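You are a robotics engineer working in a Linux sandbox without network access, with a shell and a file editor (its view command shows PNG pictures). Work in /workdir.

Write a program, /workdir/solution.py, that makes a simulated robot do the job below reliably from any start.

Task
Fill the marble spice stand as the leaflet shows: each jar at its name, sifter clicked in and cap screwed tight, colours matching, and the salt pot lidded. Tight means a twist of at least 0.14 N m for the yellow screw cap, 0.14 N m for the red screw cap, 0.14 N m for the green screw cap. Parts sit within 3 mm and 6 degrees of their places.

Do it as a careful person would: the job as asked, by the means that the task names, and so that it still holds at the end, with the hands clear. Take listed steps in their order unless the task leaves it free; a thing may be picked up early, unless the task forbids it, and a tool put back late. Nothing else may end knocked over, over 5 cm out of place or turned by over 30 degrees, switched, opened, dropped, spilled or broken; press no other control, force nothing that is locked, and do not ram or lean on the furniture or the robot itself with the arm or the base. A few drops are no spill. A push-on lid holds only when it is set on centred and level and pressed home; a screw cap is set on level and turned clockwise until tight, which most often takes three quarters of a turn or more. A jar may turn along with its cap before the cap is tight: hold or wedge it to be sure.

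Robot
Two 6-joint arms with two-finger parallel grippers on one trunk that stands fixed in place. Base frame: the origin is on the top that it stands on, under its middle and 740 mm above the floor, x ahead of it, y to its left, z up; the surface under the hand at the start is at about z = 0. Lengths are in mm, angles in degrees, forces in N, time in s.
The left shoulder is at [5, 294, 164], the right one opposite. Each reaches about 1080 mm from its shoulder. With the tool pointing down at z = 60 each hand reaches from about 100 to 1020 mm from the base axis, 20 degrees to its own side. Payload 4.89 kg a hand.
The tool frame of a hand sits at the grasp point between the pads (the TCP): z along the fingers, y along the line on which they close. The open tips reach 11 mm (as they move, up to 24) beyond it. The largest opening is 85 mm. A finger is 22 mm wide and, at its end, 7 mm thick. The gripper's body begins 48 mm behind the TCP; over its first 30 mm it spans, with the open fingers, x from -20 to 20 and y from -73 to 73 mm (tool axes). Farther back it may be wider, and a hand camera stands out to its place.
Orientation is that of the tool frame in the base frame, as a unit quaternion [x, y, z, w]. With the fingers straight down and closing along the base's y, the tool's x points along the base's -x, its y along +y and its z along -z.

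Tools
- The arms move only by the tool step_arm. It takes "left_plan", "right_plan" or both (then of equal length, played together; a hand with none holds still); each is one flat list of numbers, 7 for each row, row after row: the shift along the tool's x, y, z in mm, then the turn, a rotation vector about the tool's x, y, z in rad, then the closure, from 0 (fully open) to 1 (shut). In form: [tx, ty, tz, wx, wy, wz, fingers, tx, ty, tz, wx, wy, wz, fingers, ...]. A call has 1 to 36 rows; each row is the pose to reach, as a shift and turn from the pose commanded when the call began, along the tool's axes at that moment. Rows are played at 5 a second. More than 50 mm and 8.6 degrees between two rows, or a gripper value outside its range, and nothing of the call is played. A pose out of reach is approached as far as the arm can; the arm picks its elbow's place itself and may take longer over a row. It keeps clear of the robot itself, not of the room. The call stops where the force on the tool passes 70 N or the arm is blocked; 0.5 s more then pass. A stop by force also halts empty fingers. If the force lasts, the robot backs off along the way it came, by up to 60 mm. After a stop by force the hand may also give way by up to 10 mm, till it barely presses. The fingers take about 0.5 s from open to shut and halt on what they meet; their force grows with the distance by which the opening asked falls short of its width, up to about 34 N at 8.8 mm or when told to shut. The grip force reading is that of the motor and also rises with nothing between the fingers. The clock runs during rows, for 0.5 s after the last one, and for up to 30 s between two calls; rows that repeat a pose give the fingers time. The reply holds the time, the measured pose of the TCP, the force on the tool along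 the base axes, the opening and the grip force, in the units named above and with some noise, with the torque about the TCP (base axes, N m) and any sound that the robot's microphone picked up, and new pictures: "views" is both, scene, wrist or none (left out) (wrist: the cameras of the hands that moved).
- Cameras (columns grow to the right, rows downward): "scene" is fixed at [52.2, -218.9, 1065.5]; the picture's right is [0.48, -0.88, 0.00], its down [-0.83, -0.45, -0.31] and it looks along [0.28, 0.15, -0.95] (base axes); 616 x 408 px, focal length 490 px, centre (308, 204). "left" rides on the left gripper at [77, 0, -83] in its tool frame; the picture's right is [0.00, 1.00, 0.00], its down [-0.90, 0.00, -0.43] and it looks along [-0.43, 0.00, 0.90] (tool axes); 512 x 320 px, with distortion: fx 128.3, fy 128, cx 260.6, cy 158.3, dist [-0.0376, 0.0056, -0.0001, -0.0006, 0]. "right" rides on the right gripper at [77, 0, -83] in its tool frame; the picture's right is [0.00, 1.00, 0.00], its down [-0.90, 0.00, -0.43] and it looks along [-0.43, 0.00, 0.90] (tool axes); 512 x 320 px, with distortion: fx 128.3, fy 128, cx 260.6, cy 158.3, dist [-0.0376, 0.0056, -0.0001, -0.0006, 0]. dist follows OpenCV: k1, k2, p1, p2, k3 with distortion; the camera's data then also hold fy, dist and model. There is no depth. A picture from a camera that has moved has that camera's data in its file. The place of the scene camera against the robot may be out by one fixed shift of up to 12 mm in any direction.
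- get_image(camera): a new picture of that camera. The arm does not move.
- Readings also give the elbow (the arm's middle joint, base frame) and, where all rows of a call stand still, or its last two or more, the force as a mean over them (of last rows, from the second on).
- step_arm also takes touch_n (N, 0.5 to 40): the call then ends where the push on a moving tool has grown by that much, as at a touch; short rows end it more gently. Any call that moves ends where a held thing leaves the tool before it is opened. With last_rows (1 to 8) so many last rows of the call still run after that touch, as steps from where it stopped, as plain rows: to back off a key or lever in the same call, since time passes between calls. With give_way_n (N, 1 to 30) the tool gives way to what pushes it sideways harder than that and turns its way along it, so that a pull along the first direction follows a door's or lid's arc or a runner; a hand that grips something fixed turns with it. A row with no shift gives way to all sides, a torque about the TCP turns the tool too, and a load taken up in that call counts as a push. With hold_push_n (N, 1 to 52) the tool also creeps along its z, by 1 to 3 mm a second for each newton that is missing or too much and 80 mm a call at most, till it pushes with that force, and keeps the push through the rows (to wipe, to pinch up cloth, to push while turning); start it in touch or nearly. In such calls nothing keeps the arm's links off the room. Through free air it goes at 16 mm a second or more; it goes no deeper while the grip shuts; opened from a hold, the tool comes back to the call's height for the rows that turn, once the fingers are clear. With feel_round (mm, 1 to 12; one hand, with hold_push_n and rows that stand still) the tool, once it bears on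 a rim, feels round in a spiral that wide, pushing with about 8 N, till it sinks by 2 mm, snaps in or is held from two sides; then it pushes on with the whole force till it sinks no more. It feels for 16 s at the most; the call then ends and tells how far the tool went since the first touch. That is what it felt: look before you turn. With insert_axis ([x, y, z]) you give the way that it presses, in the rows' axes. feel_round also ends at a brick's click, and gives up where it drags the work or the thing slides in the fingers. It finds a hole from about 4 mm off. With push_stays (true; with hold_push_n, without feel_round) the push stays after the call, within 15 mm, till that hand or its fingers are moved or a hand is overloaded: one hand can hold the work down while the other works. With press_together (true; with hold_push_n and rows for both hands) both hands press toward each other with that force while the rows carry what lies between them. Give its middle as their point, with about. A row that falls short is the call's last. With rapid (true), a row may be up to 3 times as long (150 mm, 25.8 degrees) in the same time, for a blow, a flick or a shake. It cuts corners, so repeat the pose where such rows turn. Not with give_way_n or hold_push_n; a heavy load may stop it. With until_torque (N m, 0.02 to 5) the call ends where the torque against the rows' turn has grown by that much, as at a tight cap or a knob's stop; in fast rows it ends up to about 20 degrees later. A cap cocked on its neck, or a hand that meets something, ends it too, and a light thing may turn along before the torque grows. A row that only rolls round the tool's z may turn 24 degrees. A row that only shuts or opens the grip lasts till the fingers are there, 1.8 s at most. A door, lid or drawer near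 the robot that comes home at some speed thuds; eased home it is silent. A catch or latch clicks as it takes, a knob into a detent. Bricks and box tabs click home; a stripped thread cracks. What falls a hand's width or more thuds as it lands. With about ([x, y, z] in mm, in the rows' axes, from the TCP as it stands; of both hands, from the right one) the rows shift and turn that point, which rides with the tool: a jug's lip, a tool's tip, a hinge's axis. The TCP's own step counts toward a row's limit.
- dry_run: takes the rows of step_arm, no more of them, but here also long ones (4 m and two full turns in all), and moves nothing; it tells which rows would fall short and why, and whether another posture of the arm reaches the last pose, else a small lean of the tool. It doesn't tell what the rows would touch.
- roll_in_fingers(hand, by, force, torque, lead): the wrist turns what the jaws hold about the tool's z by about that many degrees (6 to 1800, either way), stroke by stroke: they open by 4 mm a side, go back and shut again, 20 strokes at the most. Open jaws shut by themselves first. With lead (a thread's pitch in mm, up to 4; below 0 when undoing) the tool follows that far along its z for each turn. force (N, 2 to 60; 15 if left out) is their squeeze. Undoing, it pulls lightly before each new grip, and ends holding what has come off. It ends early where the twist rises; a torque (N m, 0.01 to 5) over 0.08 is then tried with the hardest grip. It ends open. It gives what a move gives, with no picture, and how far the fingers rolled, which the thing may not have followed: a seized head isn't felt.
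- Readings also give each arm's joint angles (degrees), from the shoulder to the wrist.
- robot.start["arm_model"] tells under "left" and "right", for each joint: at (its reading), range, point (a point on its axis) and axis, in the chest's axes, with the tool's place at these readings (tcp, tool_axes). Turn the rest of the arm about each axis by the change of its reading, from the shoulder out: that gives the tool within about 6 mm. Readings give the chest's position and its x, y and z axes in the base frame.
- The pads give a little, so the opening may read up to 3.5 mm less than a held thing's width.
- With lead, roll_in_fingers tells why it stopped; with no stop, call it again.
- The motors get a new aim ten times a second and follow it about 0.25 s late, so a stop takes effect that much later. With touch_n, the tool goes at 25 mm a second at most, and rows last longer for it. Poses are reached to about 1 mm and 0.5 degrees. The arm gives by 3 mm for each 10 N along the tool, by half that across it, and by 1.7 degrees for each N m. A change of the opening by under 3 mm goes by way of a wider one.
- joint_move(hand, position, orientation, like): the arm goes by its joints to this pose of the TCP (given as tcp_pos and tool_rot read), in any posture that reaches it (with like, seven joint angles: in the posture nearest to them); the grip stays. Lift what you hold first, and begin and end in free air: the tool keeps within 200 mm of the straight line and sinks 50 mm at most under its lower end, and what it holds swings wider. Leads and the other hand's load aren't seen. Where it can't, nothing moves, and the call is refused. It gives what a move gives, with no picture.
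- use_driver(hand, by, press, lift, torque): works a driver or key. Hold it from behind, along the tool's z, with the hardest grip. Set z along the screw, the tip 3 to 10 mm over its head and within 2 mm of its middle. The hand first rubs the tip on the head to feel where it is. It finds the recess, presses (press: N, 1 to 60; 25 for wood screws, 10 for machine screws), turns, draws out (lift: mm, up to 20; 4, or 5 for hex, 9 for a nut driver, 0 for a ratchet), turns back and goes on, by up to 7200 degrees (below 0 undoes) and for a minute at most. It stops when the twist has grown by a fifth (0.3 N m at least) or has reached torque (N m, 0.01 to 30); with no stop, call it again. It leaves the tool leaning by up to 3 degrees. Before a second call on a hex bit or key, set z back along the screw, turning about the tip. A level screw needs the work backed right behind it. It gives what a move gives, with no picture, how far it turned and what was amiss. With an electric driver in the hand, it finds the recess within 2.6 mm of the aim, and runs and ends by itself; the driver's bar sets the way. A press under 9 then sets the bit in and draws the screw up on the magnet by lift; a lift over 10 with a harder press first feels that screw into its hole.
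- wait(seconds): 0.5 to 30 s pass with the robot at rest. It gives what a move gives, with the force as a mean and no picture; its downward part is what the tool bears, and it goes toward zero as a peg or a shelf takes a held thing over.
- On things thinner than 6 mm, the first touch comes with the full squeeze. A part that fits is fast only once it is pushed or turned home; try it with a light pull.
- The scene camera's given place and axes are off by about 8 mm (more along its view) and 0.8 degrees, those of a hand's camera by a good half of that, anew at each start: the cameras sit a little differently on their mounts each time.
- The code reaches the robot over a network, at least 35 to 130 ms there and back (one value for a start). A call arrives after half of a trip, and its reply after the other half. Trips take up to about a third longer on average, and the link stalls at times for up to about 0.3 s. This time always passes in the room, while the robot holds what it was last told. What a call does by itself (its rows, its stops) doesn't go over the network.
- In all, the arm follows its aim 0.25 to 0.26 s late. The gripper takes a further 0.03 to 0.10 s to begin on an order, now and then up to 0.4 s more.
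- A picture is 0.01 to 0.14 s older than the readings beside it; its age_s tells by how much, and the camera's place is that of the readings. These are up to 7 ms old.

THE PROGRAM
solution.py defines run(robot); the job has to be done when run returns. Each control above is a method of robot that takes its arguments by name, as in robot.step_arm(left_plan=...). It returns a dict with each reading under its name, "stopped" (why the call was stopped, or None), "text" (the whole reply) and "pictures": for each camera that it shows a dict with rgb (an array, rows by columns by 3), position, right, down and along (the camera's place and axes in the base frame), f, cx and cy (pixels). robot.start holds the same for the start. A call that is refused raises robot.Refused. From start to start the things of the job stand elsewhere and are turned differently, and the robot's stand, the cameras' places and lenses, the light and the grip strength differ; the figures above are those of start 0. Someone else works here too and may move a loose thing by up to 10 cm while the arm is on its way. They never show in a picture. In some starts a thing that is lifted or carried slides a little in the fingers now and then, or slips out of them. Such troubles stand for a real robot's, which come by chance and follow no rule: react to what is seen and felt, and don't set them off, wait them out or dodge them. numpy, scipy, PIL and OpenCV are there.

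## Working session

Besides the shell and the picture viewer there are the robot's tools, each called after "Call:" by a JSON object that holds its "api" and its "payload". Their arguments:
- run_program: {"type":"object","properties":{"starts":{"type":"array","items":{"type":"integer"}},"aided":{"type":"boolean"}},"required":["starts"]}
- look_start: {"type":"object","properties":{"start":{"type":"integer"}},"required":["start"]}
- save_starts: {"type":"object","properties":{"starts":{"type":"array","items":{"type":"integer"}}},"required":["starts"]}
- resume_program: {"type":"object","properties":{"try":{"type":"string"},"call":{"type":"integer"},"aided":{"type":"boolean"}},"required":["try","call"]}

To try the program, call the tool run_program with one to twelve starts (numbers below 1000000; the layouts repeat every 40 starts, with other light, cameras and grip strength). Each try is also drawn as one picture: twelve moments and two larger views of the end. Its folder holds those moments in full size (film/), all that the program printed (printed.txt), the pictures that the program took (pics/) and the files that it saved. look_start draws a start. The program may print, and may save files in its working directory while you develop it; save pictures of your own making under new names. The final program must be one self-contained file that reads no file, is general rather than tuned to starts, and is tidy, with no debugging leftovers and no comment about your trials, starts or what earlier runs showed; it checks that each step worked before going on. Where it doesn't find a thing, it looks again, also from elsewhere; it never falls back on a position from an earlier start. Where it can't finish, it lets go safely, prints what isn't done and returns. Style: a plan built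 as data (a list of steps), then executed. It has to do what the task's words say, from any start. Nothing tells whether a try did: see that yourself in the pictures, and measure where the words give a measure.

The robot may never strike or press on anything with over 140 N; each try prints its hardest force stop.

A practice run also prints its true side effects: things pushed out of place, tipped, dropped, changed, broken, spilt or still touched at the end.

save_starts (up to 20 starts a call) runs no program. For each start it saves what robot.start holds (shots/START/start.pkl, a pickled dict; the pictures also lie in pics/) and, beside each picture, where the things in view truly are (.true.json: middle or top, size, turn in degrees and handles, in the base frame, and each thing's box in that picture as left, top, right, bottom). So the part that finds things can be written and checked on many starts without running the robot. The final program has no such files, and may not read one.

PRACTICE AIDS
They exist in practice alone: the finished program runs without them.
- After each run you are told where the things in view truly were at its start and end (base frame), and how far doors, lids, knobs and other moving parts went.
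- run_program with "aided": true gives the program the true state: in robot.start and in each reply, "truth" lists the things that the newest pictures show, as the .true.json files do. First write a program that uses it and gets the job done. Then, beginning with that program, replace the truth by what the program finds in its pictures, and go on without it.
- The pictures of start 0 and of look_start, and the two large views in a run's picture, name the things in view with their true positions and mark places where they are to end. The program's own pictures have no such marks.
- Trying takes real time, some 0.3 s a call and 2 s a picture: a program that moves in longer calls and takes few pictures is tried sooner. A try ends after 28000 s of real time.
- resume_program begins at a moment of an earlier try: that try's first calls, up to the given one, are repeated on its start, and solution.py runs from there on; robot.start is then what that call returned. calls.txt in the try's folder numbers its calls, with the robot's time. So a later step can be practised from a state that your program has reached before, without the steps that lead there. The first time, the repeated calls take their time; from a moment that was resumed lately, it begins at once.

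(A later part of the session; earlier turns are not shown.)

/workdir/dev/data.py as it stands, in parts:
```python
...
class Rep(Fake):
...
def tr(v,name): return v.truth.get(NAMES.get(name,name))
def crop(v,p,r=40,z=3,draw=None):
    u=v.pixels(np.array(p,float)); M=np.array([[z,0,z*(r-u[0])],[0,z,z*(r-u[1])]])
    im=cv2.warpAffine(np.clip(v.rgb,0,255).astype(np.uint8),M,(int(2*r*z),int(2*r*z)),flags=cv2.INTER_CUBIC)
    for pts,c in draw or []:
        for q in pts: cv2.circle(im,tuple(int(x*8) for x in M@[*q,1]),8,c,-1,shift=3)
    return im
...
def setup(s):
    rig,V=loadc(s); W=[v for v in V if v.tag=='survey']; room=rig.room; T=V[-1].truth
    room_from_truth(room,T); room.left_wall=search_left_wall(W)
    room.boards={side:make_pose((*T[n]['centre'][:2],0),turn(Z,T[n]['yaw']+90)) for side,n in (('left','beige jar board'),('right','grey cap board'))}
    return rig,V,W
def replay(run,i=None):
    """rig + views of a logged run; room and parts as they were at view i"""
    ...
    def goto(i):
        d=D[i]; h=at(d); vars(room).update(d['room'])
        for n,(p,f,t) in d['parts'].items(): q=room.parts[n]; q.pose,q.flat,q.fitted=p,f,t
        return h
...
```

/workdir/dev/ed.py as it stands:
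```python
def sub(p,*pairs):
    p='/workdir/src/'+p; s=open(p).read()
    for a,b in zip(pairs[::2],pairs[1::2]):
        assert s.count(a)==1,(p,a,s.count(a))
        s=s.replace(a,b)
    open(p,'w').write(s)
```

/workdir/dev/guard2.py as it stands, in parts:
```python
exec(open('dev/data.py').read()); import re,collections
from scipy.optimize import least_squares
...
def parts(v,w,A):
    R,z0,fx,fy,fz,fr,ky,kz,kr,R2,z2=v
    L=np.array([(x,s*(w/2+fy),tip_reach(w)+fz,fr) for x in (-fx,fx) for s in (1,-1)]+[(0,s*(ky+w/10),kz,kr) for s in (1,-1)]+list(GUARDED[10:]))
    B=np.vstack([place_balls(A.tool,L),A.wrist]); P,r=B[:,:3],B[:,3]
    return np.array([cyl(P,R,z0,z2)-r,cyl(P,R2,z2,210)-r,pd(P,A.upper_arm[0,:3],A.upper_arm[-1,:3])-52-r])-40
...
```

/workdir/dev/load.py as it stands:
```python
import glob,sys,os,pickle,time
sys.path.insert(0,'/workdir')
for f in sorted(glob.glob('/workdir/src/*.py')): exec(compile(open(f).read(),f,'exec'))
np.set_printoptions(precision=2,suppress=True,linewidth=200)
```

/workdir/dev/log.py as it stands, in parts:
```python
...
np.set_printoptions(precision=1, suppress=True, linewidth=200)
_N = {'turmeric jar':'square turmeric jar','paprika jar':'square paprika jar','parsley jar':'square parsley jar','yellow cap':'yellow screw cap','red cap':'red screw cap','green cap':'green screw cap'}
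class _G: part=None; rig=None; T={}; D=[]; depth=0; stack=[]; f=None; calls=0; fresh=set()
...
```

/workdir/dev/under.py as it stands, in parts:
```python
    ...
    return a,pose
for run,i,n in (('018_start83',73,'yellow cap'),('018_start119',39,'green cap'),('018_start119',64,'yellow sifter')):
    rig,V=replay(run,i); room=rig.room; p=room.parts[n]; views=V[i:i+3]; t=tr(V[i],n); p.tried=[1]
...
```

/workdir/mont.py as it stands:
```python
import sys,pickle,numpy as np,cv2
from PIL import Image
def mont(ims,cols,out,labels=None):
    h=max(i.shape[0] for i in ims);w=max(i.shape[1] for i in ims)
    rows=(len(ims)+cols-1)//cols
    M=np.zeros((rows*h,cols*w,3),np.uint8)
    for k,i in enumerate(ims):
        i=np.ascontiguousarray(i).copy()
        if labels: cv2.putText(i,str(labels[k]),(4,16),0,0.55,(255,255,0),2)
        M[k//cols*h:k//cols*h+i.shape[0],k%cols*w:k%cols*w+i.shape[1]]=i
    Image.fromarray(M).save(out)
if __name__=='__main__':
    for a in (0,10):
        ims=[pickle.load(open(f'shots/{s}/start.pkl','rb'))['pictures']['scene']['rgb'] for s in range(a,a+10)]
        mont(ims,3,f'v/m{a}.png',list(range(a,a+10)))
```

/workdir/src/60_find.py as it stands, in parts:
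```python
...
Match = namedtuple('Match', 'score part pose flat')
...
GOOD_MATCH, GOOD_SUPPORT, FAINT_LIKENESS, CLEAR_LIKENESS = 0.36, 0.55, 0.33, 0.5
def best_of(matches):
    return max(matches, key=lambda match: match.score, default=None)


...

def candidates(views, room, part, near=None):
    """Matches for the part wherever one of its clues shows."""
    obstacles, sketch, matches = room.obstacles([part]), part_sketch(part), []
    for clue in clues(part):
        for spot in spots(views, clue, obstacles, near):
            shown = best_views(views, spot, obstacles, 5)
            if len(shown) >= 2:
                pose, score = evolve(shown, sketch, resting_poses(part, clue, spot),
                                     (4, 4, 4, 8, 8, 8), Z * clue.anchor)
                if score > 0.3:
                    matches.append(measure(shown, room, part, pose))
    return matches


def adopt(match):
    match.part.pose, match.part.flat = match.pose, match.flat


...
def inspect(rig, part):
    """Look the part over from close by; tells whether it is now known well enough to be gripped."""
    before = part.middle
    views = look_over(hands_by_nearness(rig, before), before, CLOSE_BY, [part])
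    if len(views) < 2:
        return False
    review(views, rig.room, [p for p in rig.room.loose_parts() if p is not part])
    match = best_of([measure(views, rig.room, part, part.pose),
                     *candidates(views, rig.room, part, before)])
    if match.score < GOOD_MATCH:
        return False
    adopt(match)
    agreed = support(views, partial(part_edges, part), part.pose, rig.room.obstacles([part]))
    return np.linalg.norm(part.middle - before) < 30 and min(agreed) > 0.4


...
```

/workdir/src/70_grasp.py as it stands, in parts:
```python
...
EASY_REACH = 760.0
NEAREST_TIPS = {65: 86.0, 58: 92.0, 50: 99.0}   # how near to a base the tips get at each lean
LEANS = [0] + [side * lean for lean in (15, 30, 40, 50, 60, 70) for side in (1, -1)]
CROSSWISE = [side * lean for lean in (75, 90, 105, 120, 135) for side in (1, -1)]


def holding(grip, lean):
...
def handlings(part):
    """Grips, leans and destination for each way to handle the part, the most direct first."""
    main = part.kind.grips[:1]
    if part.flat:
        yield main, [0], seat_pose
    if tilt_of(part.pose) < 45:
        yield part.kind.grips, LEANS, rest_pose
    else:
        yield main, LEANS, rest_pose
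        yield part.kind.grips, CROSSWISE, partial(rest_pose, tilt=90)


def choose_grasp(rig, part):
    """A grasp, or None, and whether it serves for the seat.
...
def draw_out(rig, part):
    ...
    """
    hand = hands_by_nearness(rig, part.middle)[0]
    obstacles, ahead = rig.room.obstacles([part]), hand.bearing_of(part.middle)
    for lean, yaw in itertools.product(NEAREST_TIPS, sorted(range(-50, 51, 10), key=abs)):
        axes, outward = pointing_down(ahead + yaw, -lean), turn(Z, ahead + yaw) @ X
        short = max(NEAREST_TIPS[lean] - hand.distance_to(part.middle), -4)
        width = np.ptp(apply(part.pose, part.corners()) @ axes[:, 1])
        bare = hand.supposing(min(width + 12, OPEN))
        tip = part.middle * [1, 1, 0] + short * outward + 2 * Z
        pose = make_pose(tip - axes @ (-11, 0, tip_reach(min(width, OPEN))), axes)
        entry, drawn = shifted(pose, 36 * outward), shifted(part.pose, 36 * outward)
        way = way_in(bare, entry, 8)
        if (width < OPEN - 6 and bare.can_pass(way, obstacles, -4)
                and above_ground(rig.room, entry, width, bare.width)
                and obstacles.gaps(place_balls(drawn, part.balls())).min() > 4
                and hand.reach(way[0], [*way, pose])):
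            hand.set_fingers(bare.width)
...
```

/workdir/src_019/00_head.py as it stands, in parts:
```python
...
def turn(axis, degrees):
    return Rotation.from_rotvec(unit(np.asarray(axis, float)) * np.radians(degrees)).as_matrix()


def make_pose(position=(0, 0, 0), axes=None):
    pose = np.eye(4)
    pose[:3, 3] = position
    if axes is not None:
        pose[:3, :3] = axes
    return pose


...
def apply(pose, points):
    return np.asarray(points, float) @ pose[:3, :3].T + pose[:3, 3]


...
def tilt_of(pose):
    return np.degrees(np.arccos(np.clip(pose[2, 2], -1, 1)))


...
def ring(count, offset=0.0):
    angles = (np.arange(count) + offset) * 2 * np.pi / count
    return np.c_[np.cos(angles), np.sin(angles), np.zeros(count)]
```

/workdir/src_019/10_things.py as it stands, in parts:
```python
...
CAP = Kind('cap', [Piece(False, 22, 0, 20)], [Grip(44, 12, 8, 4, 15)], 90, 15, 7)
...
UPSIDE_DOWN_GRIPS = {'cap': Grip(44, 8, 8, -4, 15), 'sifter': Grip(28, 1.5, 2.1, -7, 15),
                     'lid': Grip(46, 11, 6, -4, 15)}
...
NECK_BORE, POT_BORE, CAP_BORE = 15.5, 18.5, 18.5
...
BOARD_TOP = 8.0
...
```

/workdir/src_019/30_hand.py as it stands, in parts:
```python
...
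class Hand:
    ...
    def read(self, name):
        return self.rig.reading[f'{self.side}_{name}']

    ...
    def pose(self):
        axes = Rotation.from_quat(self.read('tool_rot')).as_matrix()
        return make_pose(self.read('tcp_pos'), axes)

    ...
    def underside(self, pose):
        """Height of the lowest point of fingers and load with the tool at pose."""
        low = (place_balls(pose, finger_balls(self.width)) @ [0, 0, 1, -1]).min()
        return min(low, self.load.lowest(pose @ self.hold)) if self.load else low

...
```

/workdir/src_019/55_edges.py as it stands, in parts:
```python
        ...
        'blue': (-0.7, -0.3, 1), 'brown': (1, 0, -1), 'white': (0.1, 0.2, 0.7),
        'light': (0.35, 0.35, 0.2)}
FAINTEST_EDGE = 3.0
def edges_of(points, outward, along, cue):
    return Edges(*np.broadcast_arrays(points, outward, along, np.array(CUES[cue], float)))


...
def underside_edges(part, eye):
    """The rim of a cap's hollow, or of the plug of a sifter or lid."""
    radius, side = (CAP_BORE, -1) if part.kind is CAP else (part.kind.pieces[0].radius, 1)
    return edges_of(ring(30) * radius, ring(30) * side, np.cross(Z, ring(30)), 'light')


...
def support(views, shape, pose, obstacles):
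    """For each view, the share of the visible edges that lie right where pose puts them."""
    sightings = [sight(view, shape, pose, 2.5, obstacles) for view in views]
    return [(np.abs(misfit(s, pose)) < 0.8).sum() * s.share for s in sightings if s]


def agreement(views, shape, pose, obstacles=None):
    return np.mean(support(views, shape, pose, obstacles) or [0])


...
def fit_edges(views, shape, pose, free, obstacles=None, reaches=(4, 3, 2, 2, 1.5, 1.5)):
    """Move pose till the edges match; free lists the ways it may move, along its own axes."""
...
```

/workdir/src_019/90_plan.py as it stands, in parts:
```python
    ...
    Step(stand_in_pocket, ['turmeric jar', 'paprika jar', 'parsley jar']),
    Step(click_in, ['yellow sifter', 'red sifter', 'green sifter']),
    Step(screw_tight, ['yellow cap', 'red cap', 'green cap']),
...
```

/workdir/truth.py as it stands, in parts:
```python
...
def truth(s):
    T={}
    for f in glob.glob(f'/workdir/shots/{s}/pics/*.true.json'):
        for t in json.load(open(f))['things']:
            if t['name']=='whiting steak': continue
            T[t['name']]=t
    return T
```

```bash
cd /workdir && sed -n '/222.3/,$p' runs/028_start30/log.txt | cut -c1-200 | head -20; cat > /tmp/a.py <<'E'
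exec(open('dev/data.py').read())
rig,V=replay('028_start27')
print([(i,v.truth['grey cap board']['centre']) for i,v in enumerate(V) if 'grey cap board' in v.truth][18:])
rig,V=replay('028_start30')
for i in range(33,44): print(i,V[i].truth['red sifter']['centre'],V[i].truth['red sifter']['tilt'],end=';')
cv2.imwrite('v/a.png',np.vstack([np.hstack([v.rgb for v in V[k:k+3]]) for k in (32,35,41)])[...,::-1].astype(np.uint8))
E
python3 /tmp/a.py
```

```text
 222.3 #101 inspect v34 True [  66.1 -339.2    5. ] flat True err [ 0.1 -0.2  0. ] tilt 0.0/0
 222.3 #101 NOW red sifter true [66.0, -339.0, 5.0] tilt 0 r 81 b 86
 222.3 #101 draw_out red sifter
 244.9 #110   > r touch_n=5.0 | None right hand out of reach, approached as far as the arm can: row 10 (row 10: the arm would meet the robot's body; short by 4.0 mm and 0.0 degrees) [  73.1 -315.1   2
 260.4 #120 inspect v37 False [  75.  -304.3    5. ] flat True err [37.  84.7  0. ] tilt 0.0/0
 268.1 #126 inspect v40 False [  75.  -304.3    5. ] flat True err [37.  84.7  0. ] tilt 0.0/0
 268.1 #126 search_around red sifter
 282.5 #138 inspect v46 False [  75.  -304.3    5. ] flat True err [37.  84.7  0. ] tilt 0.0/0
 290.1 #144 inspect v49 False [  75.  -304.3    5. ] flat True err [37.  84.7  0. ] tilt 0.0/0
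 290.1 #144 search_everywhere red sifter
 356.0 #192   track_stand v73 True stand err [0.1 0.2] 0.1
 356.0 #192 the red sifter is not to be found
 394.3 #194 END cpu 112 views 74
[(18, [365.0, -314.0, 4.0]), (19, [365.0, -314.0, 4.0]), (20, [365.0, -314.0, 4.0]), (21, [365.0, -314.0, 4.0]), (22, [365.0, -314.0, 4.0]), (23, [365.0, -314.0, 4.0]), (24, [365.0, -314.0, 4.0]), (25, [365.0, -314.0, 4.0]), (26, [365.0, -314.0, 4.0]), (27, [365.0, -314.0, 4.0]), (28, [365.0, -314.0, 4.0]), (29, [365.0, -314.0, 4.0]), (30, [365.0, -314.0, 4.0]), (31, [365.0, -314.0, 4.0]), (32, [365.0, -314.0, 4.0]), (33, [365.0, -314.0, 4.0]), (34, [365.0, -314.0, 4.0]), (35, [365.0, -315.0, 4.0]), (36, [365.0, -315.0, 4.0]), (37, [365.0, -315.0, 4.0])]
33 [66.0, -339.0, 5.0] 0;34 [66.0, -339.0, 5.0] 0;35 [38.0, -389.0, 5.0] 0;36 [38.0, -389.0, 5.0] 0;37 [38.0, -389.0, 5.0] 0;38 [38.0, -389.0, 5.0] 0;39 [38.0, -389.0, 5.0] 0;40 [38.0, -389.0, 5.0] 0;41 [38.0, -389.0, 5.0] 0;42 [38.0, -389.0, 5.0] 0;43 [38.0, -389.0, 5.0] 0;
```

View /workdir/v/a.png

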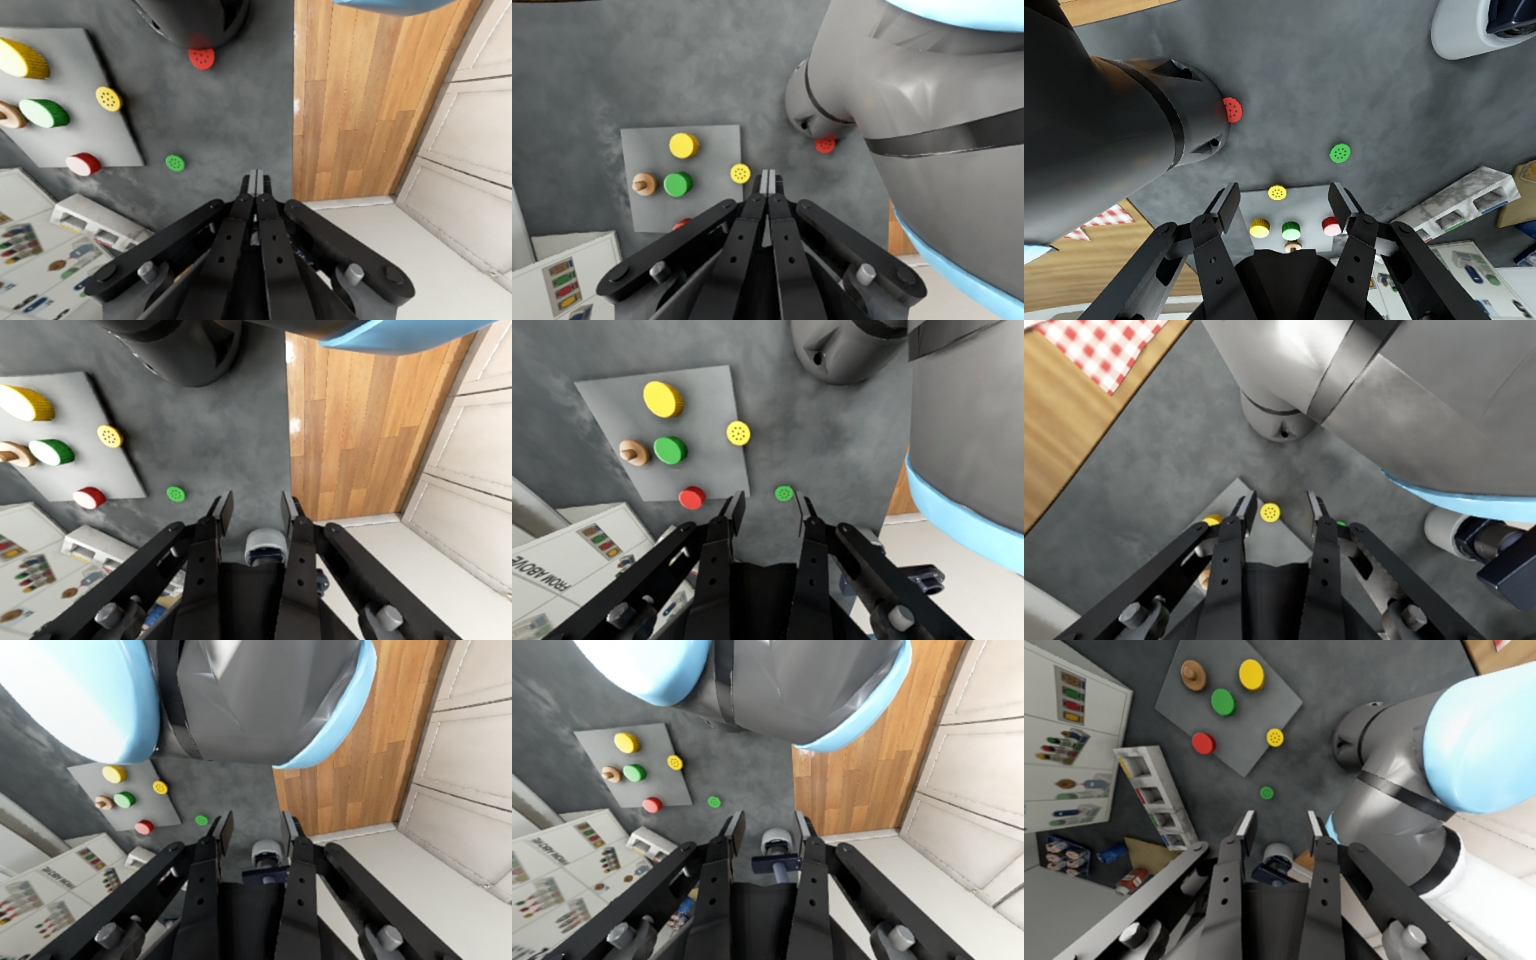

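```bash
cd /workdir && python3 - <<'E'
exec(open('dev/ed.py').read())
sub('70_grasp.py','{65: 86.0, 58: 92.0, 50: 99.0}','{64: 82.0, 58: 89.0, 50: 96.0}','short * outward + 2 * Z','short * outward + 1.2 * Z')
E
cat > /tmp/a.py <<'E'
exec(open('dev/data.py').read())
ims=[]
for run,i,n in (('018_start83',73,'yellow cap'),('018_start119',39,'green cap'),('018_start119',64,'yellow sifter')):
    rig,V=replay(run,i); t=tr(V[i],n); print(t)
    ims.append(np.hstack([crop(v,t['centre'],r=26,z=4) for v in V[i:i+6]]))
    if 'cap' in n:
        o='red cap' if 'yellow' in n else 'yellow cap'
cv2.imwrite('v/a.png',np.vstack(ims)[...,::-1])
E
python3 /tmp/a.py
```

```text
{'name': 'yellow screw cap', 'centre': [422.0, -343.0, 18.0], 'size': [44.0, 44.0, 20.0], 'yaw': -118.0, 'tilt': 180, 'foot_top_z': [8.0, 28.0]}
{'name': 'green screw cap', 'centre': [392.0, -493.0, 10.0], 'size': [44.0, 44.0, 20.0], 'yaw': -35.0, 'tilt': 180, 'foot_top_z': [0.0, 20.0]}
{'name': 'yellow sifter', 'centre': [531.0, -413.0, 5.0], 'size': [36.0, 36.0, 10.0], 'yaw': 93.0, 'tilt': 180, 'foot_top_z': [0.0, 10.0]}
```

View /workdir/v/a.png

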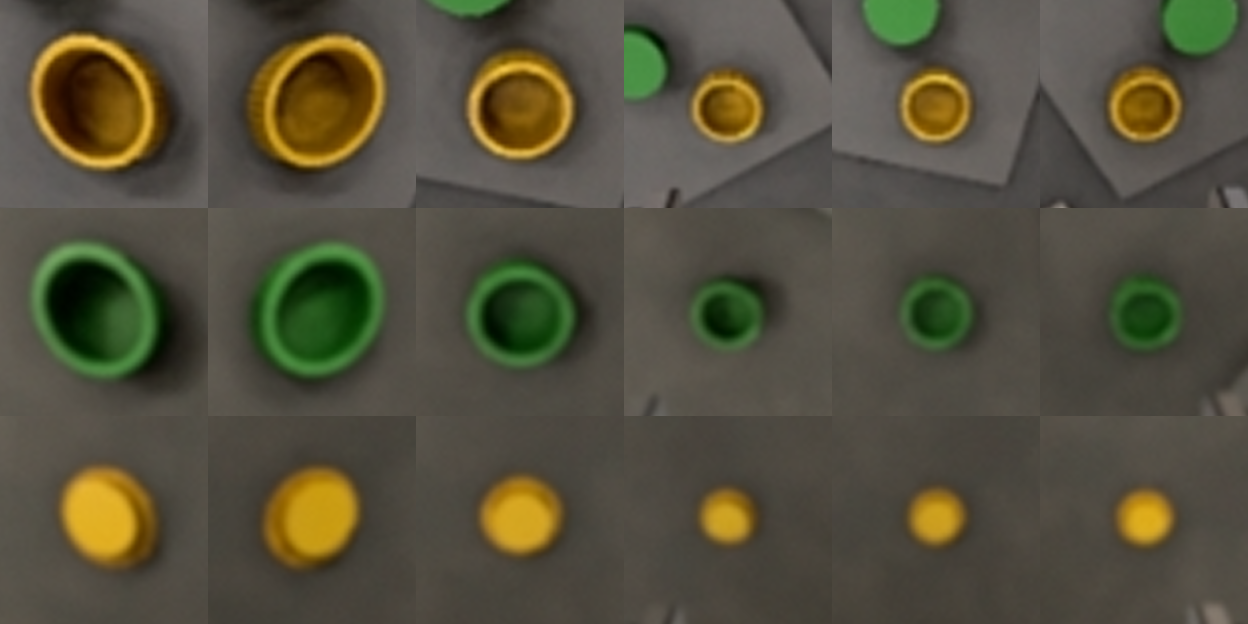

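```bash
cd /workdir && python3 - <<'E'
exec(open('dev/ed.py').read())
sub('55_edges.py',"""        'light': (0.35, 0.35, 0.2)}""","""        'light': (0.35, 0.35, 0.2), 'deep': (0.14, 0.14, 0.08)}""",
"""    radius, side = (CAP_BORE, -1) if part.kind is CAP else (part.kind.pieces[0].radius, 1)
    return edges_of(ring(30) * radius, ring(30) * side, np.cross(Z, ring(30)), 'light')
""","""    out = ring(30)
    if part.kind is CAP:
        return edges_of(out * CAP_BORE, -out, np.cross(Z, out), 'deep')
    return edges_of(out * part.kind.pieces[0].radius, out, np.cross(Z, out), 'light')
""")
sub('60_find.py','''def candidates(views''','''def overturned(views, room, match):
    """A match for the part lying upside down at the same place, scored by its underside."""
    part, obstacles = match.part, room.obstacles([match.part])
    x, y, _ = apply(match.pose, Z * part.height / 2)
    poses = (fit_edges(views, partial(part_edges, part), make_pose(place, turn(X, 180)), (0, 1),
                       obstacles) for place in ((x, y, z + part.height) for z in (0, BOARD_TOP)))
    return best_of(Match(agreement(views, partial(underside_edges, part), pose, obstacles),
                         part, pose, False) for pose in poses)


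def candidates(views''','''    if match.score < GOOD_MATCH:
        return False
    adopt(match)
''','''    if part.tried and part.kind.name in UPSIDE_DOWN_GRIPS and match.score > 0:
        other = overturned(views, rig.room, match)
        match = other if other.score > GOOD_SUPPORT else match
    if match.score < GOOD_MATCH:
        return False
    adopt(match)
''')
sub('70_grasp.py','''        yield part.kind.grips, LEANS, rest_pose
    else:
''','''        yield part.kind.grips, LEANS, rest_pose
    elif tilt_of(part.pose) > 150 and part.kind.name in UPSIDE_DOWN_GRIPS:
        yield [UPSIDE_DOWN_GRIPS[part.kind.name]], FROM_BELOW, partial(rest_pose, tilt=90)
    else:
''','''CROSSWISE = [side * lean for lean in (75, 90, 105, 120, 135) for side in (1, -1)]
''','''CROSSWISE = [side * lean for lean in (75, 90, 105, 120, 135) for side in (1, -1)]
FROM_BELOW = [side * lean for lean in (130, 140) for side in (1, -1)]
''')
E
cat > dev/under.py <<'E'
exec(open('dev/data.py').read())
import collections
for run,i,n in (('018_start83',73,'yellow cap'),('018_start119',39,'green cap'),('018_start119',64,'yellow sifter')):
    rig,V=replay(run,i); room=rig.room; p=room.parts[n]; views=V[i:i+3]; t=tr(V[i],n); p.tried=[1]
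    m=best_of(candidates(views,room,p,np.array(t['centre']))); o=overturned(views,room,m); adopt(o)
    print(n,f'score {m.score:.2f} under {o.score:.2f}',p.middle-t['centre'],np.round(support(views,partial(part_edges,p),p.pose,room.obstacles([p])),2))
    print('  afar',[(round(m.score,2),(apply(m.pose,Z*p.height/2)-t['centre']).round()) for m in candidates(V[i+3:i+6],room,p)])
    g,_=choose_grasp(rig,p); print('  lean',180-tilt_of(g.hold),'tool',180-tilt_of(g.pose),g.pose[:3,3])
S=collections.defaultdict(list)
for run in sorted(glob.glob('runs/023_*')+glob.glob('runs/017_*'))[::int(sys.argv[1])]:
    run=run[5:]; rig,V=replay(run)
    for i in range(len(V)-3):
        p=rig.room.parts.get(V[i].d['part'])
        if p and p.kind.name in UPSIDE_DOWN_GRIPS and all(v.tag.endswith('inspect') for v in V[i:i+3]) and V[i+3].tag.endswith('take'):
            rig.goto(i+3); S[p.kind.name].append(overturned(V[i:i+3],rig.room,Match(1,p,p.pose,True)).score)
for k,a in S.items(): print(k,len(a),np.percentile(a,[50,90,100]))
E
python3 dev/under.py 1
```

```text
yellow cap score 0.76 under 1.00 [ 0.04 -0.18  0.  ] [0.68 0.86 1.  ]
  afar [(np.float64(0.92), array([ 0., -0.,  0.]))]Traceback (most recent call last):
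  File "/workdir/dev/under.py", line 8, in <module>
    g,_=choose_grasp(rig,p); print('  lean',180-tilt_of(g.hold),'tool',180-tilt_of(g.pose),g.pose[:3,3])
        ~~~~~~~~~~~~^^^^^^^
  File "/workdir/src/70_grasp.py", line 246, in choose_grasp
    for grasp in grasps(hands, part, grips, leans):
                 ~~~~~~^^^^^^^^^^^^^^^^^^^^^^^^^^^
  File "/workdir/src/70_grasp.py", line 80, in grasps
    repeats = sum(np.exp(-rows_needed(pose, old) / 4) for old in part.tried)
  File "/workdir/src/70_grasp.py", line 80, in <genexpr>
    repeats = sum(np.exp(-rows_needed(pose, old) / 4) for old in part.tried)
                          ~~~~~~~~~~~^^^^^^^^^^^
  File "/workdir/src/30_hand.py", line 9, in rows_needed
    step = difference(a, b)
  File "/workdir/src/00_head.py", line 60, in difference
    step = inverse(a) @ b
           ~~~~~~~~~~~^~~
ValueError: matmul: Input operand 1 does not have enough dimensions (has 0, gufunc core with signature (n?,k),(k,m?)->(n?,m?) requires 1)
```

```bash
cd /workdir; ls; wc -l src/*.py; cat mk.sh; cat dev/under.py
```

```text
dev
lg.sh
mk.sh
mont.py
pics
runs
shots
solution.py
src
src_016
src_017b
src_019
start0
truth.py
v
   91 src/00_head.py
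  212 src/10_things.py
  128 src/20_arm.py
  276 src/30_hand.py
  157 src/40_view.py
  205 src/50_search.py
  198 src/55_edges.py
  273 src/60_find.py
  287 src/70_grasp.py
  198 src/80_skills.py
   50 src/90_plan.py
 2075 total
# dev build with logging hooks
cd /workdir; { cat src/*.py; echo; echo "_HOOKS=r'''"; cat dev/hooks.py; echo "'''"; cat dev/log.py; [ -n "$1" ] && cat $1; } > solution.py; python3 -c "import ast;ast.parse(open('solution.py').read())"
exec(open('dev/data.py').read())
import collections
for run,i,n in (('018_start83',73,'yellow cap'),('018_start119',39,'green cap'),('018_start119',64,'yellow sifter')):
    rig,V=replay(run,i); room=rig.room; p=room.parts[n]; views=V[i:i+3]; t=tr(V[i],n); p.tried=[1]
    m=best_of(candidates(views,room,p,np.array(t['centre']))); o=overturned(views,room,m); adopt(o)
    print(n,f'score {m.score:.2f} under {o.score:.2f}',p.middle-t['centre'],np.round(support(views,partial(part_edges,p),p.pose,room.obstacles([p])),2))
    print('  afar',[(round(m.score,2),(apply(m.pose,Z*p.height/2)-t['centre']).round()) for m in candidates(V[i+3:i+6],room,p)])
    g,_=choose_grasp(rig,p); print('  lean',180-tilt_of(g.hold),'tool',180-tilt_of(g.pose),g.pose[:3,3])
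S=collections.defaultdict(list)
for run in sorted(glob.glob('runs/023_*')+glob.glob('runs/017_*'))[::int(sys.argv[1])]:
    run=run[5:]; rig,V=replay(run)
    for i in range(len(V)-3):
        p=rig.room.parts.get(V[i].d['part'])
        if p and p.kind.name in UPSIDE_DOWN_GRIPS and all(v.tag.endswith('inspect') for v in V[i:i+3]) and V[i+3].tag.endswith('take'):
            rig.goto(i+3); S[p.kind.name].append(overturned(V[i:i+3],rig.room,Match(1,p,p.pose,True)).score)
for k,a in S.items(): print(k,len(a),np.percentile(a,[50,90,100]))
```

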